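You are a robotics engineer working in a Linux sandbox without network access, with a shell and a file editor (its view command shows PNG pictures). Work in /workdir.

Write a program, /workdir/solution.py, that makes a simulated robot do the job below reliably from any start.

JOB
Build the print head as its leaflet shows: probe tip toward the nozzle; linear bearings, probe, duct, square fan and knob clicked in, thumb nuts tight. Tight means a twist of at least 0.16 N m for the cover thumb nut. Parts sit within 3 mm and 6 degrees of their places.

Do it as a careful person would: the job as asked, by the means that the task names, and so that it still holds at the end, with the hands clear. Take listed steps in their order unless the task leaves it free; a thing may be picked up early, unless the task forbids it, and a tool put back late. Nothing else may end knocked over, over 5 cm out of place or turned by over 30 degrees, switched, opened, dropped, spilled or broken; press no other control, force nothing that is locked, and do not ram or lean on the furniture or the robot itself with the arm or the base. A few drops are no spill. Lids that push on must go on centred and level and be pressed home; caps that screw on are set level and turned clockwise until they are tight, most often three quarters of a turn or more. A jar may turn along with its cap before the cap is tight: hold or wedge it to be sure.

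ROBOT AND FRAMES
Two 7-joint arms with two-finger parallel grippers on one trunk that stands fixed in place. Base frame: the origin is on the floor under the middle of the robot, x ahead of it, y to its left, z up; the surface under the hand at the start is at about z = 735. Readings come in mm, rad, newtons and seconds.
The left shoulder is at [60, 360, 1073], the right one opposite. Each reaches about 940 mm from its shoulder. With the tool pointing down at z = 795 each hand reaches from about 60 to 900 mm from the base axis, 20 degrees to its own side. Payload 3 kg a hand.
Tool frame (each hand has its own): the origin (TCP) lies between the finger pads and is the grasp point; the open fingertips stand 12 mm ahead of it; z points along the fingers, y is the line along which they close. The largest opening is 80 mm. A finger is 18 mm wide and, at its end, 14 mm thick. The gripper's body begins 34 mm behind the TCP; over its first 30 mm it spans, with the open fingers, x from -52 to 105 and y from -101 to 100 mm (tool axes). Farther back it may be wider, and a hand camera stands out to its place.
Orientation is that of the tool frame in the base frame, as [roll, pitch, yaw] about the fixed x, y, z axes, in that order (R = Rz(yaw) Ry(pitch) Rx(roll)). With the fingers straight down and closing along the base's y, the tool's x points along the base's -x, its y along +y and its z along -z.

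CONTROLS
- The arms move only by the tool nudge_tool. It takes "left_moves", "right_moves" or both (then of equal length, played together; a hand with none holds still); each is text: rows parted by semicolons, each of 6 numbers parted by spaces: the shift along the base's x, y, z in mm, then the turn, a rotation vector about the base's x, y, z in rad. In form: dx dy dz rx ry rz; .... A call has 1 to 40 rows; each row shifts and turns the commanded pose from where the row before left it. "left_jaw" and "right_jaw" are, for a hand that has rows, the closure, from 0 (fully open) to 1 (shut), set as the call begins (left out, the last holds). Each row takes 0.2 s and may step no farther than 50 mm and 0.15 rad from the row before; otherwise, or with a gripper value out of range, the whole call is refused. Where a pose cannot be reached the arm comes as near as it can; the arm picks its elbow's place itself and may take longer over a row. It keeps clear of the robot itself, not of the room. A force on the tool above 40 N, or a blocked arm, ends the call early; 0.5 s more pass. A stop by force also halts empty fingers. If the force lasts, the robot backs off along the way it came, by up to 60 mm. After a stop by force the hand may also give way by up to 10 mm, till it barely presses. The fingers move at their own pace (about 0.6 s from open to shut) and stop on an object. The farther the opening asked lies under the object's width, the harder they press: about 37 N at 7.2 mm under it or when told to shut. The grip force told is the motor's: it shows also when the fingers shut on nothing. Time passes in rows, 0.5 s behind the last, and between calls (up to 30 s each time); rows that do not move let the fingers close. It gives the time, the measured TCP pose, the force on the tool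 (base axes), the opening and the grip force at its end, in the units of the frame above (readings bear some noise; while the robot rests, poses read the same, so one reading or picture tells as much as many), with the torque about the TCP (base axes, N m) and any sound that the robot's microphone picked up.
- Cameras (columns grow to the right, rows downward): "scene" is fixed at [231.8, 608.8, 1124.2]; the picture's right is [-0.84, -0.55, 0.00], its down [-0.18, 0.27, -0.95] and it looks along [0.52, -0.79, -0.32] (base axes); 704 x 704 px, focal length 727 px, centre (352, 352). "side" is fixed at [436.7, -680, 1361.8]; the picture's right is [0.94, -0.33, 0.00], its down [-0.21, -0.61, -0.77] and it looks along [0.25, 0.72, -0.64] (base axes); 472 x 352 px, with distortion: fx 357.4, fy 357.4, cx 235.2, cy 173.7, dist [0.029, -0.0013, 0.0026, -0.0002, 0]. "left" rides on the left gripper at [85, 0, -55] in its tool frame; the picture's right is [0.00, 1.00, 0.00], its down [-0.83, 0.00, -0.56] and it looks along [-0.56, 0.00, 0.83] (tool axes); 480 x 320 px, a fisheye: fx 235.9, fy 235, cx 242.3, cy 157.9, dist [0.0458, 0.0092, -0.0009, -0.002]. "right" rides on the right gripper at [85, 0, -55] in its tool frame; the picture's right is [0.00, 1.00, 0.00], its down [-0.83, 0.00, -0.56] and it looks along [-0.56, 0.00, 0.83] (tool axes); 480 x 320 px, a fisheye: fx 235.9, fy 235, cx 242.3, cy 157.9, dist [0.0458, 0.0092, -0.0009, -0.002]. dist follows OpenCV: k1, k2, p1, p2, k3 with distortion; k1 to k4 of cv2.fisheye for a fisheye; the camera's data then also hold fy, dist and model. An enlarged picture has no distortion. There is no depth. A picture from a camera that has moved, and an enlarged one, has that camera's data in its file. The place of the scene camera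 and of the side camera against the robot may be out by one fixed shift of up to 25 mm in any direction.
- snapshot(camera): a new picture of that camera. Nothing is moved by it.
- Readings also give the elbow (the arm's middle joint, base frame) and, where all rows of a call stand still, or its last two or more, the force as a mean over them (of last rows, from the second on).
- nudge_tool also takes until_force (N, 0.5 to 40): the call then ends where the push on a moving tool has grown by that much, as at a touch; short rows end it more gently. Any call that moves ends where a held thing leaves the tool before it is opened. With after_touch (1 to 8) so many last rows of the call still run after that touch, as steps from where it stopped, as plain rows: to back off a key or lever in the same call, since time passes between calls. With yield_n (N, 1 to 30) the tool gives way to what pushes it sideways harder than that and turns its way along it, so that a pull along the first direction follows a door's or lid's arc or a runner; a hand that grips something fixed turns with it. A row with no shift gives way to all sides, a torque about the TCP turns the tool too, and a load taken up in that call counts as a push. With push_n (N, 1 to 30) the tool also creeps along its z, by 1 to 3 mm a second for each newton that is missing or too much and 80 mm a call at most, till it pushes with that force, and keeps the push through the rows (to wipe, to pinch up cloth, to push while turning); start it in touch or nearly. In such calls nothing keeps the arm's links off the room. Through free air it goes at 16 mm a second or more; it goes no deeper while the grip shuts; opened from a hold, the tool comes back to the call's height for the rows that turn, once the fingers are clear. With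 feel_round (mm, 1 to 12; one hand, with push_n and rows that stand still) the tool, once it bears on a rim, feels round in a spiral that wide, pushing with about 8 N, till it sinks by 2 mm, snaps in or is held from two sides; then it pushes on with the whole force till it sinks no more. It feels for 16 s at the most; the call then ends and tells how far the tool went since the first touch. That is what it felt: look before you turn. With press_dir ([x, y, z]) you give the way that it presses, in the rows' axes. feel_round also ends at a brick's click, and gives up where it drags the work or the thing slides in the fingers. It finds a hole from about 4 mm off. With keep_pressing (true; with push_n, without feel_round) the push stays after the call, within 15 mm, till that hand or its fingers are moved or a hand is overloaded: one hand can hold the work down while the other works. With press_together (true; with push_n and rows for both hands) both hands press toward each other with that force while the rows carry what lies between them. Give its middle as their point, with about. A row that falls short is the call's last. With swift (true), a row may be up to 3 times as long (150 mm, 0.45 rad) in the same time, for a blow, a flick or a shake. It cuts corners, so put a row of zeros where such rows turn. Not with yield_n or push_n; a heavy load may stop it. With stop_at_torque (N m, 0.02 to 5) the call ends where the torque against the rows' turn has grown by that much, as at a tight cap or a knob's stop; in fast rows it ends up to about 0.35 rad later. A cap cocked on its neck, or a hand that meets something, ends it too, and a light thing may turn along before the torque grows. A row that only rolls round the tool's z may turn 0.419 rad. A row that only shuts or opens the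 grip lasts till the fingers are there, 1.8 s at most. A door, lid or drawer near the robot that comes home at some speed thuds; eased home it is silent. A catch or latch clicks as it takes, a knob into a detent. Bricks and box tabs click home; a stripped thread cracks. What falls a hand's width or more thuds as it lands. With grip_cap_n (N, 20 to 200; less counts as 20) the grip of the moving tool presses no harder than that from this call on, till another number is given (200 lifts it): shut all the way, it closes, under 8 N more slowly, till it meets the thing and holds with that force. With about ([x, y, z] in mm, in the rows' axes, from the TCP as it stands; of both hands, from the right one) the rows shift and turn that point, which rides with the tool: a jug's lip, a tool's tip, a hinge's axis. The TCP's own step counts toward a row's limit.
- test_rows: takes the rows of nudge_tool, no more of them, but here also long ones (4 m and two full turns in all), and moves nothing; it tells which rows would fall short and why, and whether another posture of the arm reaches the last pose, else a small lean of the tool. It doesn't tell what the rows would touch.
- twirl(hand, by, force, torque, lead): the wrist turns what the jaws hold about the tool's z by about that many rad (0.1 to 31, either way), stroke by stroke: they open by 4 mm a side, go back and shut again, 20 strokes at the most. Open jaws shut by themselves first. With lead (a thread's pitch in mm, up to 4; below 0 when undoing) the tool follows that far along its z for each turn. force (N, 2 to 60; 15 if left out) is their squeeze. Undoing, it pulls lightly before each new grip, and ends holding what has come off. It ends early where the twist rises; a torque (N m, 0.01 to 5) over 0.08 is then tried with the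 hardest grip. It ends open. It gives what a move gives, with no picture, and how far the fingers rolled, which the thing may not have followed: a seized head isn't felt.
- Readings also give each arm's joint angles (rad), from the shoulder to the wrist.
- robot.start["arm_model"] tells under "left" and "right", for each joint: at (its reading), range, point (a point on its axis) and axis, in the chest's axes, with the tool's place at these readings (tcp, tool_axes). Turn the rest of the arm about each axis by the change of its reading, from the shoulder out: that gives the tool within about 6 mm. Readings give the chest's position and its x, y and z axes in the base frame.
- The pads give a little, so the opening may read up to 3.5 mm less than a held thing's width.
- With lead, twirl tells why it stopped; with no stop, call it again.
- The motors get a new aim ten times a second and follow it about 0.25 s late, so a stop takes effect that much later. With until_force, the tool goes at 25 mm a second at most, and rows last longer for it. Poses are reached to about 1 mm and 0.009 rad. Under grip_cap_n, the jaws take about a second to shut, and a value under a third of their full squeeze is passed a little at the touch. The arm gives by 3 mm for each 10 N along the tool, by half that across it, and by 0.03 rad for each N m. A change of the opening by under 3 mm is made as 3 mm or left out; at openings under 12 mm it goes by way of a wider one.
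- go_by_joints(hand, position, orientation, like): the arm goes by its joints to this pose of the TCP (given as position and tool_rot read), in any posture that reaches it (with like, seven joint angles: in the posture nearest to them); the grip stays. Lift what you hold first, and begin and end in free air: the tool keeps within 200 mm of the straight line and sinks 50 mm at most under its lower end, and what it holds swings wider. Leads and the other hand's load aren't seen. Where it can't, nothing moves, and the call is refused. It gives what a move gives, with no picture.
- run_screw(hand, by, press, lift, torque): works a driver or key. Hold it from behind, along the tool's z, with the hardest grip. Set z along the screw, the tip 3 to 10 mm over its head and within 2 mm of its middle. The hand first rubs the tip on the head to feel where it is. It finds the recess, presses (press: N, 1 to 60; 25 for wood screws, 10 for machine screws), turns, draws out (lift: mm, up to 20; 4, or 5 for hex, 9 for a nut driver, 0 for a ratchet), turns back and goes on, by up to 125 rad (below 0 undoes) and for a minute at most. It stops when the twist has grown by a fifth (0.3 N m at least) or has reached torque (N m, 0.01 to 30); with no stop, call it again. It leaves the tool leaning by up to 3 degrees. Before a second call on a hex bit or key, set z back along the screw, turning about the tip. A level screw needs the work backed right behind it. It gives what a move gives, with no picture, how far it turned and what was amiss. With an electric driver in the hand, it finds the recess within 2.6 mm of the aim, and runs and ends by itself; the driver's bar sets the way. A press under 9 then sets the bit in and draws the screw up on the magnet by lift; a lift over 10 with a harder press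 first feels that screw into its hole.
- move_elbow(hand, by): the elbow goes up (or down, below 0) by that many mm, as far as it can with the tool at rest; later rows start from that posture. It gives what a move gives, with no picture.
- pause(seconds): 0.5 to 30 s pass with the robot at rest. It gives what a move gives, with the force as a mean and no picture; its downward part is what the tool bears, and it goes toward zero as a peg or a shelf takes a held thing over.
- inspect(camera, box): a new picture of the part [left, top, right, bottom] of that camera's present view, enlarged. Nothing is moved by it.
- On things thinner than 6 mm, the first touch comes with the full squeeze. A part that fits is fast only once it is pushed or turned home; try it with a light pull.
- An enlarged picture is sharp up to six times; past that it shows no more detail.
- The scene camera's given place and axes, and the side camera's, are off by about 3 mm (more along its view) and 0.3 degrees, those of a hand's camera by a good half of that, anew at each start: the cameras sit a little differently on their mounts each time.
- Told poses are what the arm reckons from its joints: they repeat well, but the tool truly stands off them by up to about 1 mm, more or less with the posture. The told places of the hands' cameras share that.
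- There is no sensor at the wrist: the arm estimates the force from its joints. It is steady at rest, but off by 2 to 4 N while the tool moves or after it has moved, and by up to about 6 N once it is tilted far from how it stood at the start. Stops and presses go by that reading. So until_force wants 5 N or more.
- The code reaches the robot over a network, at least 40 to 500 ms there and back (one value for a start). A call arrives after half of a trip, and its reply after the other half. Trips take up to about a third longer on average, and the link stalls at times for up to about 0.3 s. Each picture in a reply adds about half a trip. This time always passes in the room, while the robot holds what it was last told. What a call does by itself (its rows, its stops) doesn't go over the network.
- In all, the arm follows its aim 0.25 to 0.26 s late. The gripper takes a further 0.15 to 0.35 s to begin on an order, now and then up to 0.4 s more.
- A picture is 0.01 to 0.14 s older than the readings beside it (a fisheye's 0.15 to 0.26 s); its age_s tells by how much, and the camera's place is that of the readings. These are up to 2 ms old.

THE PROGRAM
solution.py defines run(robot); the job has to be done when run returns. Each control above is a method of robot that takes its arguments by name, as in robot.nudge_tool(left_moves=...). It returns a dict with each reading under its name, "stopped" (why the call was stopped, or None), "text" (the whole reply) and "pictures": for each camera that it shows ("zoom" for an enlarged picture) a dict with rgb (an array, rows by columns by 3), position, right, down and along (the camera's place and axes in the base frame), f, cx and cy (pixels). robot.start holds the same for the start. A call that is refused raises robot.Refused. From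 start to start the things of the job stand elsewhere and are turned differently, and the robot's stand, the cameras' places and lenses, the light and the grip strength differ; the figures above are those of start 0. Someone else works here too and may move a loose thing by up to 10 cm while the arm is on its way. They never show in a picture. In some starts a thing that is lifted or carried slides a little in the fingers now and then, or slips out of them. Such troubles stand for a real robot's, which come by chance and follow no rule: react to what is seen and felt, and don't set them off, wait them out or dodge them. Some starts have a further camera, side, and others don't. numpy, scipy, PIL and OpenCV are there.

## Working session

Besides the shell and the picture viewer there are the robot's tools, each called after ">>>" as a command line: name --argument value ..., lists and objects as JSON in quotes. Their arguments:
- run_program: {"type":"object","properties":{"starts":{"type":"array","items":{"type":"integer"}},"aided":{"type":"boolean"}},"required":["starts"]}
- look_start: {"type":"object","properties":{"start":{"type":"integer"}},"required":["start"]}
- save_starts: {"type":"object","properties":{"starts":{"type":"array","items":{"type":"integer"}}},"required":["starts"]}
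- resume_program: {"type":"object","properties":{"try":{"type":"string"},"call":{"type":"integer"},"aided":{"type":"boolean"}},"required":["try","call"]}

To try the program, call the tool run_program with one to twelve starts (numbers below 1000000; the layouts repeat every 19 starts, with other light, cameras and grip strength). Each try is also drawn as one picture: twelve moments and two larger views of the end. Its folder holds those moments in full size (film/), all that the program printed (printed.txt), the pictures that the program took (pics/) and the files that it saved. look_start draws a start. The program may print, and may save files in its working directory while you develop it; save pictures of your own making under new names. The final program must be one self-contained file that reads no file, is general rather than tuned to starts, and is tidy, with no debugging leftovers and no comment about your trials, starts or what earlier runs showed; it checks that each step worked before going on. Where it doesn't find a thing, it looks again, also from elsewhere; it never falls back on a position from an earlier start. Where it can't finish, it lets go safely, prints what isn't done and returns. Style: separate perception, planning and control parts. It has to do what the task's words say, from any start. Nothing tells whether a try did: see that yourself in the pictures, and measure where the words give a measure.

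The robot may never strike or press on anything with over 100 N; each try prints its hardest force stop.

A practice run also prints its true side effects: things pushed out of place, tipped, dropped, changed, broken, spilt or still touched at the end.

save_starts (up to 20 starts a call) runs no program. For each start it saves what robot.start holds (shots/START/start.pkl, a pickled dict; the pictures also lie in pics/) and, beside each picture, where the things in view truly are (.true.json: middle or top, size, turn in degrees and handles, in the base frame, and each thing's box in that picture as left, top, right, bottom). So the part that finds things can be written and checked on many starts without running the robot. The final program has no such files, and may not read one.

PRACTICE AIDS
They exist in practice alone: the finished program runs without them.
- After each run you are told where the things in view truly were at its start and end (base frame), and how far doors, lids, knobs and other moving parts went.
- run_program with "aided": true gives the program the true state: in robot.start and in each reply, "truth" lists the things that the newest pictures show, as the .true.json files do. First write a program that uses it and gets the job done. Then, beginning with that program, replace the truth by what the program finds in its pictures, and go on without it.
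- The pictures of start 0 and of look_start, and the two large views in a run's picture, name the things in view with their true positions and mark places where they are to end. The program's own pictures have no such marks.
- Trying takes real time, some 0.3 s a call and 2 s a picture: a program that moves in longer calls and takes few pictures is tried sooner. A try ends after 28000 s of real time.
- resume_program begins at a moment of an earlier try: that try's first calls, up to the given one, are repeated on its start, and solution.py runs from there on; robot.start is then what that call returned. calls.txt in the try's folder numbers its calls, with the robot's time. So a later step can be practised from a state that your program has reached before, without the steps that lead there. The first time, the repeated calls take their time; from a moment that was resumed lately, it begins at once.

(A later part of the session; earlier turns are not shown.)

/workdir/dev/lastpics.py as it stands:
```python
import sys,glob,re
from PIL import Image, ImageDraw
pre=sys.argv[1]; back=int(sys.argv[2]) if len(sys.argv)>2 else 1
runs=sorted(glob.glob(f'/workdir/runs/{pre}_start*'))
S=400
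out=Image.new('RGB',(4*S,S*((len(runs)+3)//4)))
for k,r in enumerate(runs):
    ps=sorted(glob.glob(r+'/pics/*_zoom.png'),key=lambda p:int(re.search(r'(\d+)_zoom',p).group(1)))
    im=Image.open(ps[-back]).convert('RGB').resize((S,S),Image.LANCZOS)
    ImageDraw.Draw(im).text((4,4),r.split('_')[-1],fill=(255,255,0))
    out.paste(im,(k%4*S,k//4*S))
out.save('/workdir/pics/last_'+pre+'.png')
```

```bash
cd /workdir && ls runs | tail -15 && wc -l src/*.py solution.py
```

```text
039_start5
039_start6
039_start7
040_start125
040_start126
040_start127
040_start128
040_start129
040_start130
040_start131
040_start132
040_start133
040_start134
040_start135
040_start136
   229 src/10_geometry.py
   255 src/20_kit.py
   319 src/30_view.py
   286 src/32_find.py
    83 src/34_bench.py
    94 src/40_reach.py
   325 src/42_plan.py
   171 src/50_arm.py
   176 src/55_hands.py
   487 src/60_build.py
  2425 solution.py
  4850 total
```

```bash
cd /workdir && python3 dev/lastpics.py 040; cat runs/040_start127/printed.txt; ls runs/040_start127; wc -l runs/040_start127/calls.txt
```

```text
Trying again: the blower is not where it was seen
Trying again: the fingers did not close on the thumb nut
Trying again: the fingers cannot get at the thumb nut
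Trying again: the fingers cannot get at the thumb nut
Trying again: the fingers cannot get at the thumb nut
Trying again: the fingers cannot get at the thumb nut
Trying again: the fingers cannot get at the thumb nut
Trying again: the fingers cannot get at the thumb nut
Trying again: the fingers cannot get at the thumb nut
Trying again: the fingers missed the thumb nut
Trying again: the fingers cannot get at the thumb nut
Trying again: the thumb nut is not where it was seen
Trying again: the thumb nut is not where it was seen
Trying again: the fingers cannot get at the thumb nut
Gave up: the fingers cannot get at the thumb nut
Not mounted: thumb nut, thumb nut, knob, square fan
calls.txt
film
film.png
pics
printed.txt
solution.py
749 runs/040_start127/calls.txt
```

View /workdir/pics/last_040.png

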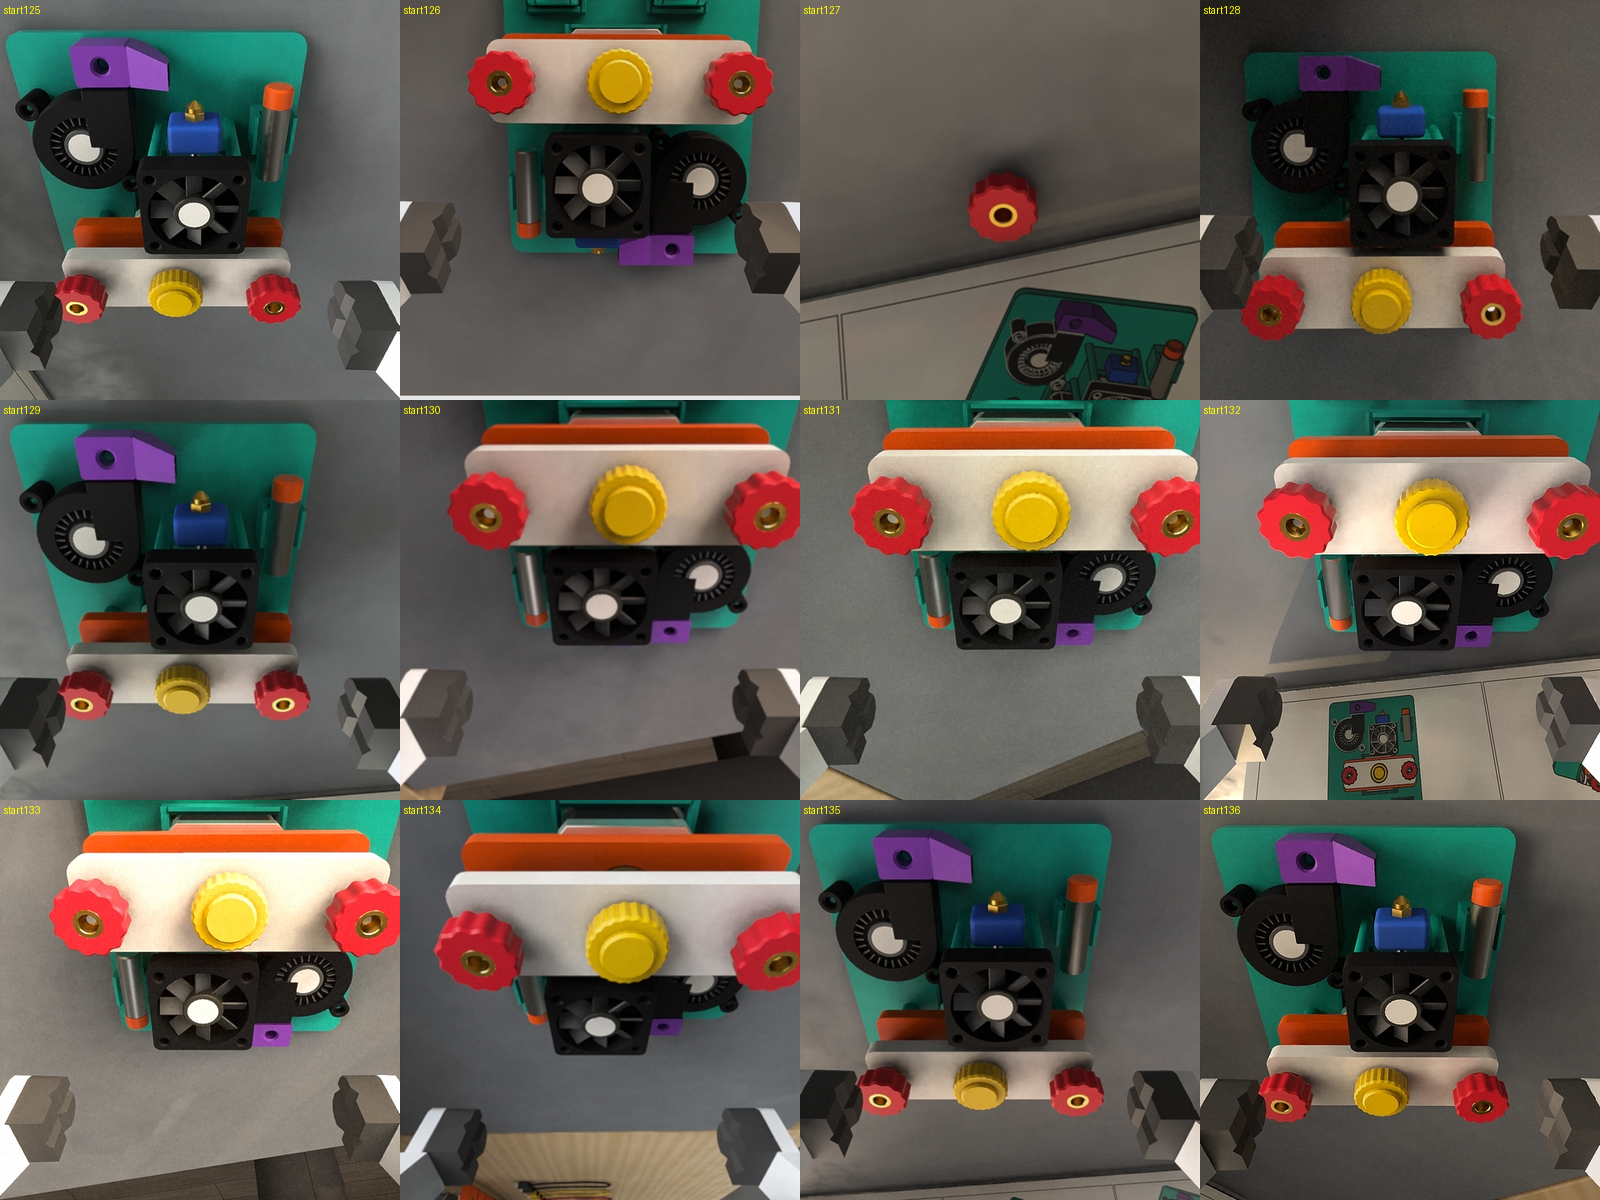

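View /workdir/runs/040_start127/film.png

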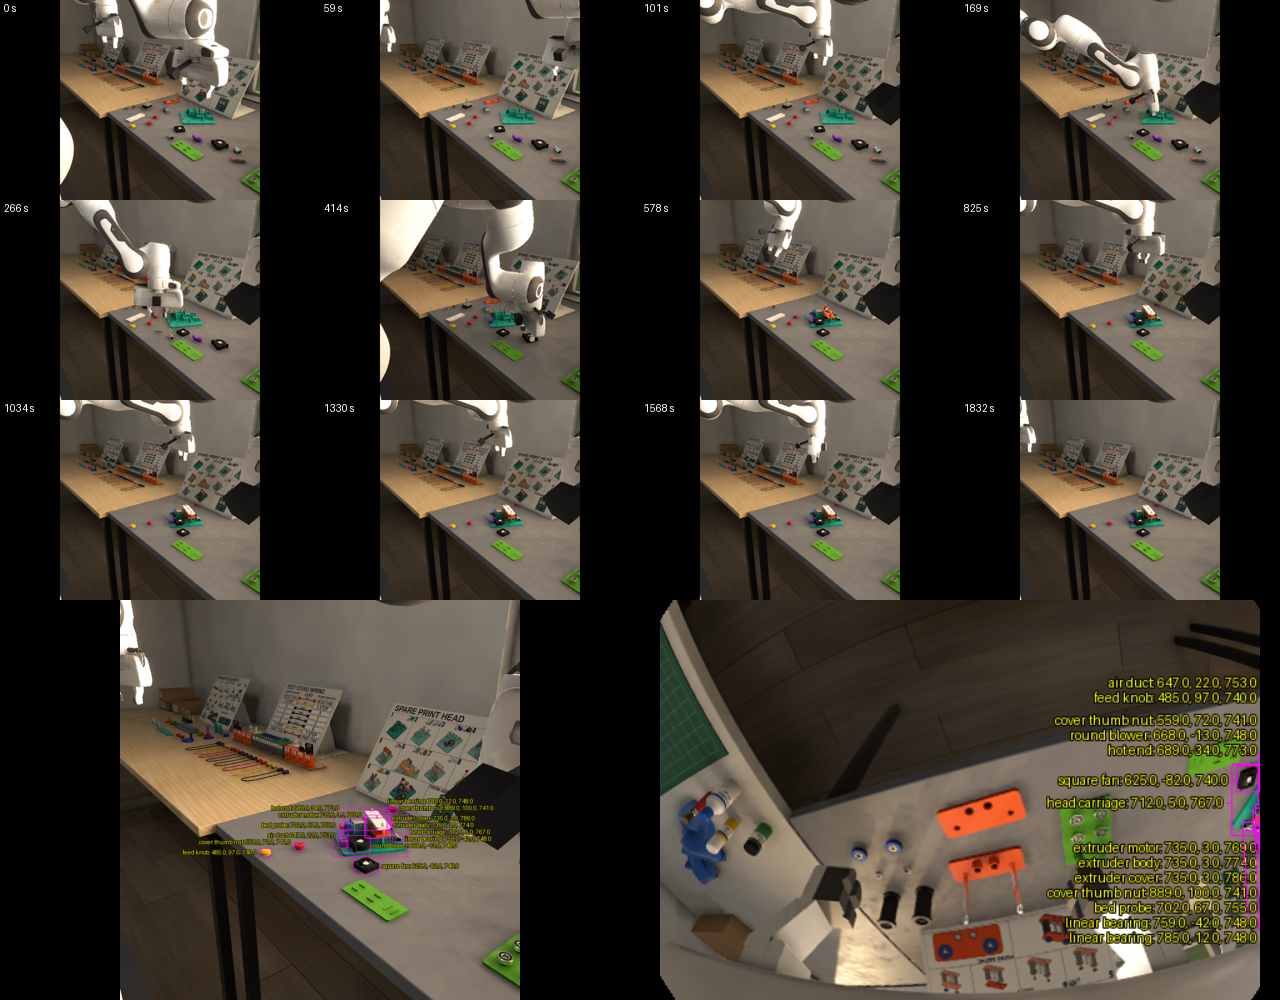

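```bash
cd /workdir && cat src/60_build.py
```

```text
CLEAR_HEIGHT = 78.0     # over the table, at which a part passes over all of the carriage
CLICK_FORCE = 32.0
TIGHT_TWIST = 0.16      # N m
THREAD = 6.08 * 2 * np.pi       # how far a nut has to be turned at least
FREE_RUN = 5.5 * 2 * np.pi      # and how far it surely runs free
NUT_OPENING = 32.0
POKES = [(0.0, 0.0), (0.0, 0.0), *circle(1.1, sides=4), *circle(1.7, sides=8)[1::2]]


@dataclass
class Load:
    """The part in the hand."""
    part: Sighting
    hold: Hold
    gripped: np.ndarray     # its pose in the tool's frame as it was gripped, or after it last slid
    held: np.ndarray        # and as it was last seen
    slid: bool = False


class Builder(Scout):
    """Takes the parts, puts them on the carriage and checks each."""

    def __init__(self, robot):
        super().__init__(robot)
        self.load = None
        self.lost = None            # a part that has fallen or been disturbed, and about where
        self.delivered = False      # whether the present step's part has been let go at its seat
        self.turned = 0.0           # how far it has been screwed on
        self.doubts = []

    def prepare(self):
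        for side in self.arms:
            self.persist(self.calibrate, side)
        self.persist(self.survey)

    def build(self):
        self.prepare()
        for seat in self.bench.open_seats():
            self.planner = Planner(self.planner.reaches, self.bench)
            self.delivered, self.turned = False, 0.0
            for arm in self.arms.values():
                arm.sounds.clear()
            self.persist(self.mount, seat, tries=14)
            self.bench.seated.append(seat)

    def persist(self, step, *arguments, tries=3):
        for left in reversed(range(tries)):
            try:
                return step(*arguments)
            except (Trouble, self.robot.Refused) as trouble:
                if not left:
                    raise Trouble(trouble) from None
                print(f'Trying again: {trouble}')
                with suppress(Trouble, self.robot.Refused):
                    self.recover()
                    if isinstance(trouble, FellShort):
                        self.planner.missed.append((trouble.side, trouble.goal))
                        self.park(self.arm, None)
                    if isinstance(trouble, CarriageLost):
                        self.find_carriage()

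    def recover(self):
        """Lifts the hand clear, and notes where its part has fallen if that has slipped out."""
        arm = self.arm
        if self.load and not arm.is_holding:
            self.load, self.lost = None, Sighting(self.load.part.kind, arm.tool @ self.load.held)
        if not self.load:
            arm.release(min(arm.opening + 6, FULL_OPENING))
        with suppress(FellShort):
            arm.rise(TABLE_Z + 120 - arm.aim[2, 3])

    def finish(self):
        """Lays down what is still held and clears the hands away."""
        for step in (self.recover, self.lay_aside) if self.load else ():
            with suppress(Trouble, self.robot.Refused):
                step()
        for arm in sorted(self.arms.values(), key=lambda arm: arm is not self.arm):
            with suppress(Trouble):
                self.persist(self.park, arm)

    # ----- taking, carrying and laying down

    def take(self, part, carry):
        self.use(carry.side)
        arm, kind, grip = self.arm, part.kind, carry.hold.grip
        to_tool = carry.take.twin @ carry.hold.tool
        self.travel(self.planner.overlook(arm.side, arm.mount, part.pose @ to_tool, part.middle), FULL_OPENING)
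        high = arm.look(part.middle, kind.shape.radius + 18)
        T = sight(high, kind, part.cue_spot).pose
        self.follow(part, T, presence(high, kind.shape, T))

        # Should this not work out, the part is to be looked at again and held another way.
        part.views = 1
        self.planner.failed.append((carry.side, carry.hold))
        tool = part.pose @ to_tool
        hover = shifted(tool, (TABLE_Z + kind.shape.high[2] + 20 - tool[2, 3]) * UP)
        arm.go(shifted(hover, max(10, TABLE_Z + 85 - hover[2, 3]) * UP), step=15, opening=grip.width + TAKE_PLAYS[0])
        if arm.lower(hover, 12, 5):
            raise Trouble(f'something is in the way over the {kind.name}')
        arm.trim(0.8)
        low = arm.look(part.middle, kind.shape.radius + 8)
        T = fit_closely(high, low, kind, part.pose)
        self.follow(part, T, presence(low, kind.shape, T))

        tool = part.pose @ to_tool
        if carry.take.play != TAKE_PLAYS[0]:
            arm.open(grip.width + carry.take.play)
        self.touch(part)
        arm.lower(tool, 10)
        if arm.tool[2, 3] > tool[2, 3] + 3.5:
            raise Trouble(f'the fingers met something at the {kind.name}')
        arm.open(0)
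        if abs(arm.opening - (grip.width - 0.9)) > 2.2:
            raise Trouble(f'the fingers did not close on the {kind.name} as they should')
        miss = (inverse(arm.tool) @ tool)[:3, 3]
        held = shifted(inverse(carry.hold.tool), miss * (1, 0, 1))
        self.load, self.lost = Load(part, carry.hold, held, held), None
        arm.rise(20)

    def touch(self, part):
        """Notes that the fingers are about to touch a part, which counts as lost until it is held or seen again."""
        self.bench.loose = [other for other in self.bench.loose if other is not part]
        self.lost, self.hunted = part, []

    def follow(self, part, T, merit):
        """Takes a fresh pose for a part. If the part has gone or moved much, it has to be planned for anew."""
        T, before = part.kind.like(T, part.pose), part.pose
        if merit > LIKELY - 0.07:
            part.pose = T
            if gap_between(T, before) < 6 and angle_between(T, before) < 0.15:
                return
        elif part.kind is not CARRIAGE:
            self.bench.loose.remove(part)
            self.arm.rise(TABLE_Z + 100 - self.arm.aim[2, 3])
            self.arm.open(FULL_OPENING)
            self.seek(part.kind, part.middle)
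        if part.kind is CARRIAGE:
            self.find_carriage()
        raise Trouble(f'the {part.kind.name} is not where it was seen')

    def carry_to(self, goal):
        load = self.load
        self.travel(goal, load=apply(load.held, load.part.kind.shape.corners), but=load.part)
        self.check_load()

    def check_load(self):
        """Looks how the part sits in the fingers."""
        arm, load = self.arm, self.load
        kind = load.part.kind
        if not arm.is_holding:
            raise Trouble(f'the {kind.name} slipped out of the fingers')
        if kind is not CARRIAGE:
            view = arm.look(apply(arm.tool @ load.held, kind.shape.middle), kind.shape.radius + 9)
            load.held, _ = fit_held(view, kind, load.hold.grip, arm.tool, load.gripped)
            if gap_between(load.held, load.gripped) > 1.5:
                load.gripped, load.slid = load.held, True

    def lay_down(self, target, stance):
        arm, load = self.arm, self.load
        self.carry_to(shifted(target @ stance.twin @ inverse(load.held), 25 * UP))
        tool = target @ stance.twin @ inverse(load.held)
        arm.go(shifted(tool, 22 * UP))
        arm.lower(shifted(tool, -4 * UP), 8, 2)
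        if arm.tool[2, 3] > tool[2, 3] + 6:
            self.bench.clutter = np.r_[self.bench.clutter, target[None, :3, 3]]
            raise Trouble(f'there is no room to lay the {load.part.kind.name} down')
        arm.release(load.hold.grip.width + stance.play)
        self.load = None
        if load.part.kind is CARRIAGE:
            self.bench.carriage = target
        else:
            self.bench.loose.append(Sighting(load.part.kind, target, 1.0, views=2))
        arm.rise(load.part.kind.shape.high[2] + 20)

    def lay_aside(self):
        """Lays the held part on a free place."""
        _, target, carry = self.planner.relay(self.load.part, {(self.arm.side, self.load.hold): Stance(np.eye(4), 0, 0)})
        if carry:
            self.lay_down(target, carry.put)
        else:
            self.lay_down(self.load.part.kind.like(self.load.part.pose, self.arm.tool @ self.load.held), Stance(np.eye(4), PUT_PLAY, 0))

    def shift(self, part, target, carry):
        """Moves a thing to another place on the table."""
        if carry is None:
            raise Trouble(f'there is no way to move the {part.kind.name}')
        self.take(part, carry)
        self.lay_down(target, carry.put)

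    def rescue(self, part):
        """Takes a part that lies tilted or cramped as best it can, and lays it on a free place."""
        way = self.planner.rescue(part)
        if way is None:
            raise Trouble(f'the fingers cannot get at the {part.kind.name}')
        self.use(way.side)
        self.planner.rescued.append(way.take)
        self.touch(part)
        arm = self.arm
        self.travel(shifted(way.take, (TABLE_Z + 115 - way.take[2, 3]) * UP), way.opening)
        arm.trim(0.5)
        arm.lower(way.take, 8, 3)
        arm.open(0)
        if not arm.is_holding:
            raise Trouble(f'the fingers missed the {part.kind.name}')
        arm.rise(25, 3)
        for put in (way.put, way.take):
            try:
                self.travel(shifted(put, 25 * UP), load=apply(way.held, part.kind.shape.corners))
                break
            except FellShort:
                self.planner.missed.append((arm.side, put))
            finally:
                self.lost = Sighting(part.kind, arm.tool @ way.held)
        arm.lower(shifted(put, -min(12, lowest_of_hand(put) - TABLE_Z) * UP), 7, 2)
        arm.release(way.opening + 10)
        with suppress(FellShort):
            arm.go(drawn_back(arm.aim), step=10)
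        arm.rise(max(TABLE_Z + 125 - arm.aim[2, 3], 30))
        arm.go(tool_pose(arm.aim[:3, 3], arm.heading))

    def retrieve(self, seat):
        """Finds the part that has fallen, and sees that it lies properly on the table unless it is in its seat."""
        for _ in range(3):
            at_seat = gap_between(self.lost.pose, self.bench.carriage @ seat.pose) < 10
            part = self.find_carriage() if self.lost.kind is CARRIAGE else self.hunt(self.lost, at_seat)
            if part is None:
                break
            if part.kind is seat.kind and self.seat_error(part, seat) < (1.8 if self.delivered else seat.entry - 1):
                self.lost, self.delivered = None, True
                return
            if tilt_of(part.pose) < 0.1 + 2 / part.kind.shape.radius and part.pose[2, 3] < TABLE_Z + 3:
                self.bench.loose.append(Sighting(part.kind, level_pose(*part.pose[:2, 3], TABLE_Z, yaw_of(part.pose)), 1.0, views=2))
                break
            self.rescue(part)
        else:
            raise Trouble(f'the {self.lost.kind.name} does not lie upright yet')
        self.lost, self.delivered = None, False

    def bring_near(self):
        """Brings the carriage to where both arms reach all of it."""
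        target = self.planner.handy_pose()
        if target is None:
            return
        for part in self.planner.in_the_way(target):
            keep_off = apply(target, outer_points(CARRIAGE.shape))
            self.shift(part, *self.planner.relay(part, self.planner.takes(part), keep_off=keep_off)[1:])
        carriage = Sighting(CARRIAGE, self.bench.carriage)
        self.shift(carriage, target, self.planner.carry_to_table(carriage, target))

    # ----- mounting

    def mount(self, seat):
        if self.lost:
            self.retrieve(seat)
        if not self.delivered:
            if self.load and self.load.part.kind is not seat.kind:
                self.lay_aside()
            if not self.load:
                self.fetch(seat)
            self.insert(seat)
        self.fasten(seat)

    def fetch(self, seat):
        """Takes up the part for a seat, by way of a free place if no one hold serves at both ends."""
        planner = self.planner
        if not self.bench.seated and planner.stretch(self.bench.carriage[:3, 3]) > 0.2:
            self.bring_near()
        part = self.locate(seat.kind)
        if part is None:
            self.lost = Sighting(seat.kind, pose(self.place_to_hunt()))
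            raise Trouble(f'no {seat.kind.name} was found')
        carry = planner.carry_to_seat(part, seat)
        if carry is None or carry.cost > 4:
            cost, target, first_leg = planner.relay(part, planner.takes(part), seat)
            if min(cost, carry.cost if carry else np.inf) > 5 + 20 * len(planner.rescued):
                seen = self.sight_again(part)
                self.follow(part, seen.pose, seen.score)
                self.rescue(part)
                raise Trouble(f'the {seat.kind.name} lay too cramped to be held properly')
            if carry is None or cost + 1.5 < carry.cost:
                self.shift(part, target, first_leg)
                part = self.bench.loose[-1]
                carry = planner.carry_to_seat(part, seat)
        if carry is None:
            raise Trouble(f'no arm can bring the {seat.kind.name} to its seat')
        self.take(part, carry)

    def view_seat(self, seat, radius):
        """A picture of the carriage round a seat, past the held part."""
        arm = self.arm
        middle = (apply(self.bench.carriage, seat.place) + seat.entry * UP + arm.tool[:3, 3]) / 2
        return arm.look(middle, radius, self.bench.landmark()[1] + [(seat.kind.shape, arm.tool @ self.load.held)])

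    def follow_carriage(self, views, reach=8.0):
        """Fits the carriage anew, within `reach` of where it was."""
        poses = [self.bench.carriage @ level_pose(yaw=yaw) for yaw in np.linspace(-reach, reach, 7) / 130]
        shape = self.bench.landmark()[0]
        T = fit_flat(views, shape, search(views, shape, poses, shift_grid(reach, 1), 0.8)[0])
        if score(views[-1], shape, T) < 0.5:
            raise CarriageLost('the carriage is not where it was')
        self.bench.carriage = T

    def insert(self, seat):
        """Lowers the held part into its seat, feeling round if it will not go in, and lets go."""
        arm, load = self.arm, self.load
        stance = self.planner.puts(load.part, seat).get((arm.side, load.hold))
        if stance is None:
            self.lay_aside()
            raise Trouble(f'the {seat.kind.name} has to be held another way')

        def tool_at(height, offset=(0, 0)):
            return self.bench.carriage @ shifted(seat.pose, (*offset, height)) @ stance.twin @ inverse(load.held)

        self.carry_to(tool_at(max(seat.entry + 35, CLEAR_HEIGHT - seat.place[2])))
        views = [self.view_seat(seat, 75)]
        self.follow_carriage(views)
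        for offset in POKES:
            free_depth = seat.entry - self.planner.lowest_free(tool_at, np.arange(seat.slide, seat.entry + 1, 0.5), arm.opening)
            if free_depth < 2.5 or (load.slid and len(self.planner.failed) < 4):
                break
            arm.go(tool_at(seat.entry + 5), step=20)
            self.follow_carriage(views + [self.view_seat(seat, 60)], 2.0)
            self.check_load()
            views = []
            arm.sounds.clear()
            arm.settle(tool_at(seat.entry + 2.5, offset))
            arm.lower(tool_at(seat.slide or -6, offset), 12)
            depth = (tool_at(seat.entry) - arm.tool)[2, 3]
            if depth > min(3, 0.55 * free_depth) or self.heard_click or not arm.is_holding:
                if seat.fixing == 'clicks' and not seat.slide and not self.heard_click and arm.is_holding:
                    arm.lower(shifted(arm.aim, -20 * UP), CLICK_FORCE, 1)
                arm.release(load.hold.grip.width + PUT_PLAY)
                self.load, self.delivered, self.turned = None, True, 0.0
                return
            arm.rise(5)
        arm.rise(TABLE_Z + 120 - arm.aim[2, 3])
        self.lay_aside()
        if load.slid and len(self.planner.failed) < 2:
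            raise Trouble(f'the {seat.kind.name} slid in the fingers')
        self.lost = self.bench.loose.pop()
        raise Trouble(f'the {seat.kind.name} did not go in as it was held')

    @property
    def heard_click(self):
        return any('snap' in sound or 'click' in sound for sound in self.arm.sounds)

    def fasten(self, seat):
        """Checks a part that has been let go at its seat, and presses or screws it home."""
        tight = seat.fixing == 'screws' and self.screw(seat)
        for presses in range(3):
            view = self.view_seated(seat)
            if not seat.centres and not self.heard_click and self.centre(seat, view):
                view = self.view_seated(seat)
            height = self.seat_error(fit_seated([view], seat.kind, self.bench.carriage @ seat.pose), seat)
            clicked = seat.fixing == 'clicks' and self.heard_click
            if height < (3 if clicked else 1.8) and (seat.fixing != 'clicks' or clicked or presses == 2):
                break
            if seat.fixing == 'screws' and height < seat.entry + 2:
                raise Trouble(f'the {seat.kind.name} stands {height:.1f} mm over its seat')
            if presses == 2 or height > seat.entry + 2:
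                self.lost = Sighting(seat.kind, self.bench.carriage @ seat.pose)
                raise Trouble(f'the {seat.kind.name} is not in its seat')
            self.press(seat)
        if seat.fixing == 'clicks' and not clicked:
            self.doubts.append(f'the {seat.kind.name} is in place, but no click was heard')
        if seat.fixing == 'screws' and not tight:
            self.doubts.append(f'a {seat.kind.name} is down, but its twist was not felt to reach {TIGHT_TWIST} N m')

    def view_seated(self, seat):
        """A picture of a part in its seat, with the hand drawn back."""
        arm, bench = self.arm, self.bench
        arm.rise(TABLE_Z + max(CLEAR_HEIGHT + 12, seat.place[2] + seat.entry + 55) - arm.aim[2, 3])
        arm.open(FULL_OPENING)
        view = arm.look(apply(bench.carriage, seat.place), 70, bench.landmark()[1] + [(seat.kind.shape, bench.carriage @ seat.pose)])
        self.follow_carriage([view])
        view.blockers[1:] = bench.built()
        return view

    def centre(self, seat, view):
        """Draws a rod along its cradle if it does not lie in the middle. Tells whether it did."""
        arm, target = self.arm, self.bench.carriage @ seat.pose
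        offset = offset_along(view, seat.kind.shape, target)
        hold = self.planner.hold_in_seat(arm.side, seat) if abs(offset) > 1.6 else None
        if hold is None:
            return False
        outward = np.sign(hold.grip.y)
        before, after = (target @ pose((0, outward * max(0, outward * shift), seat.slide)) @ hold.tool for shift in (offset, -offset))
        opening = hold.grip.width + PUT_PLAY + (0 if outward else 2 * abs(offset))
        arm.go(shifted(before, (arm.aim - before)[2, 3] * UP), shifted(before, 45 * UP), opening=opening, step=20)
        if not arm.lower(before, 10, 3):
            arm.open(0)
            arm.go(after, step=1)
            arm.release(opening)
        return True

    def seat_error(self, part, seat):
        """How far a part stands over a seat; infinite if it is not in line with it."""
        target = self.bench.carriage @ seat.pose
        error = inverse(target) @ part.kind.like(part.pose, target)
        in_line = part.score > LIKELY - 0.07 and np.hypot(*error[:2, 3]) < 2.6 and abs(yaw_of(error)) < 0.09 and tilt_of(error) < 0.15
        return error[2, 3] if in_line else np.inf

    def press(self, seat):
        """Presses on the middle of a part with shut fingers."""
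        arm, target = self.arm, self.bench.carriage @ seat.pose
        points = apply(target, outer_points(seat.kind.shape))
        top = np.append(target[:2, 3], round_about(points, target[:3, 3], 9)[:, 2].max(initial=0))
        goal, cost = self.planner.upright_at(arm.side, top, arm.heading, np.r_[self.bench.obstacles(), points])
        if cost == np.inf:
            raise Trouble(f'there is no room to press the {seat.kind.name} home')
        arm.go(shifted(goal, (arm.aim - goal)[2, 3] * UP), shifted(goal, (seat.entry + 4) * UP), opening=0, step=20)
        arm.lower(shifted(goal, -15 * UP), CLICK_FORCE if seat.fixing == 'clicks' else 10, 1)

    # ----- screwing

    def screw(self, seat):
        """Runs a nut down and tightens it, until the carriage begins to turn along. Tells whether it felt tight."""
        arm, point = self.arm, self.over_nut(seat)
        first, last = self.planner.stroke(arm.side, point, NUT_OPENING)
        if first - last < 1.2:
            raise Trouble('there is no room to turn the thumb nut')
        arm.open(NUT_OPENING)
        upright = tool_pose(point, np.clip(arm.heading, last, first))
        arm.go(shifted(upright, max(0.0, (arm.aim - upright)[2, 3]) * UP))
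        arm.lower(upright, 12, 4)
        readings, drags = [], 0
        while self.turned < 2 * FREE_RUN and drags < 3:
            if arm.heading < last + 0.5 or (arm.tool - arm.aim)[2, 3] < 4:
                self.bear_on_nut(seat, first, point)
            readings.append(self.turn_nut(min(max(FREE_RUN - self.turned, 0.25), arm.heading - last - 0.2)))
            dragged = self.carriage_turn(seat) > 0.04
            running_free = np.median(readings[:-4] or readings)
            stiff = np.mean(readings[-4:]) - running_free > TIGHT_TWIST
            if (dragged and self.turned > FREE_RUN) or (stiff and self.turned > THREAD):
                twist = np.mean([self.turn_nut(0.035) for _ in range(5)]) - running_free
                drags += self.carriage_turn(seat) > 0.04
                if twist > TIGHT_TWIST:
                    break
        else:
            twist = 0.0
        arm.roll(self.over_nut(seat), arm.heading, NUT_OPENING)
        return twist > TIGHT_TWIST

    def over_nut(self, seat):
        return apply(self.bench.carriage, seat.place) + 18.5 * UP

    def bear_on_nut(self, seat, heading, home):
        """Grips a nut afresh, draws it back to `home` and bears down on it, which keeps the carriage from turning along."""
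        arm, point = self.arm, self.over_nut(seat)
        arm.roll(point, arm.heading, NUT_OPENING)
        arm.roll(point, heading)
        arm.open(0)
        if abs(arm.opening - NUT.grips[0].width) > 2.5:
            self.lost, self.delivered = Sighting(NUT, self.bench.carriage @ seat.pose), False
            raise Trouble('the fingers did not close on the thumb nut')
        arm.roll(home - np.clip(0.28 * arm.squeeze, 6, 8.5) * UP, heading)

    def turn_nut(self, angle):
        """Turns the nut on; gives the reading of the twist."""
        self.arm.roll(self.arm.aim[:3, 3], self.arm.heading - angle)
        self.turned += angle
        return self.arm.twist

    def carriage_turn(self, seat):
        """How far the carriage has turned along with a nut since the last look."""
        bench, pivot = self.bench, apply(self.bench.carriage, seat.place)
        view = self.arm.look(pivot - 30 * UP, 90, [(NUT.shape, bench.carriage @ seat.pose)])
        before, shape = bench.carriage, bench.head().shape
        T = fit_swivelled(view, shape, before, pivot)
        if score(view, shape, T) < LIKELY:
            self.turned = max(self.turned, FREE_RUN)
            raise CarriageLost('the carriage has turned away')
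        bench.carriage = T
        return wrap(yaw_of(before) - yaw_of(T))


def run(robot):
    builder = Builder(robot)
    try:
        builder.build()
    except Trouble as trouble:
        print(f'Gave up: {trouble}')
    builder.finish()
    missing = [seat.kind.name for seat in builder.bench.open_seats()]
    print('Not mounted: ' + ', '.join(missing) if missing else 'The print head is built.')
    for doubt in builder.doubts:
        print(f'In doubt: {doubt}')
```

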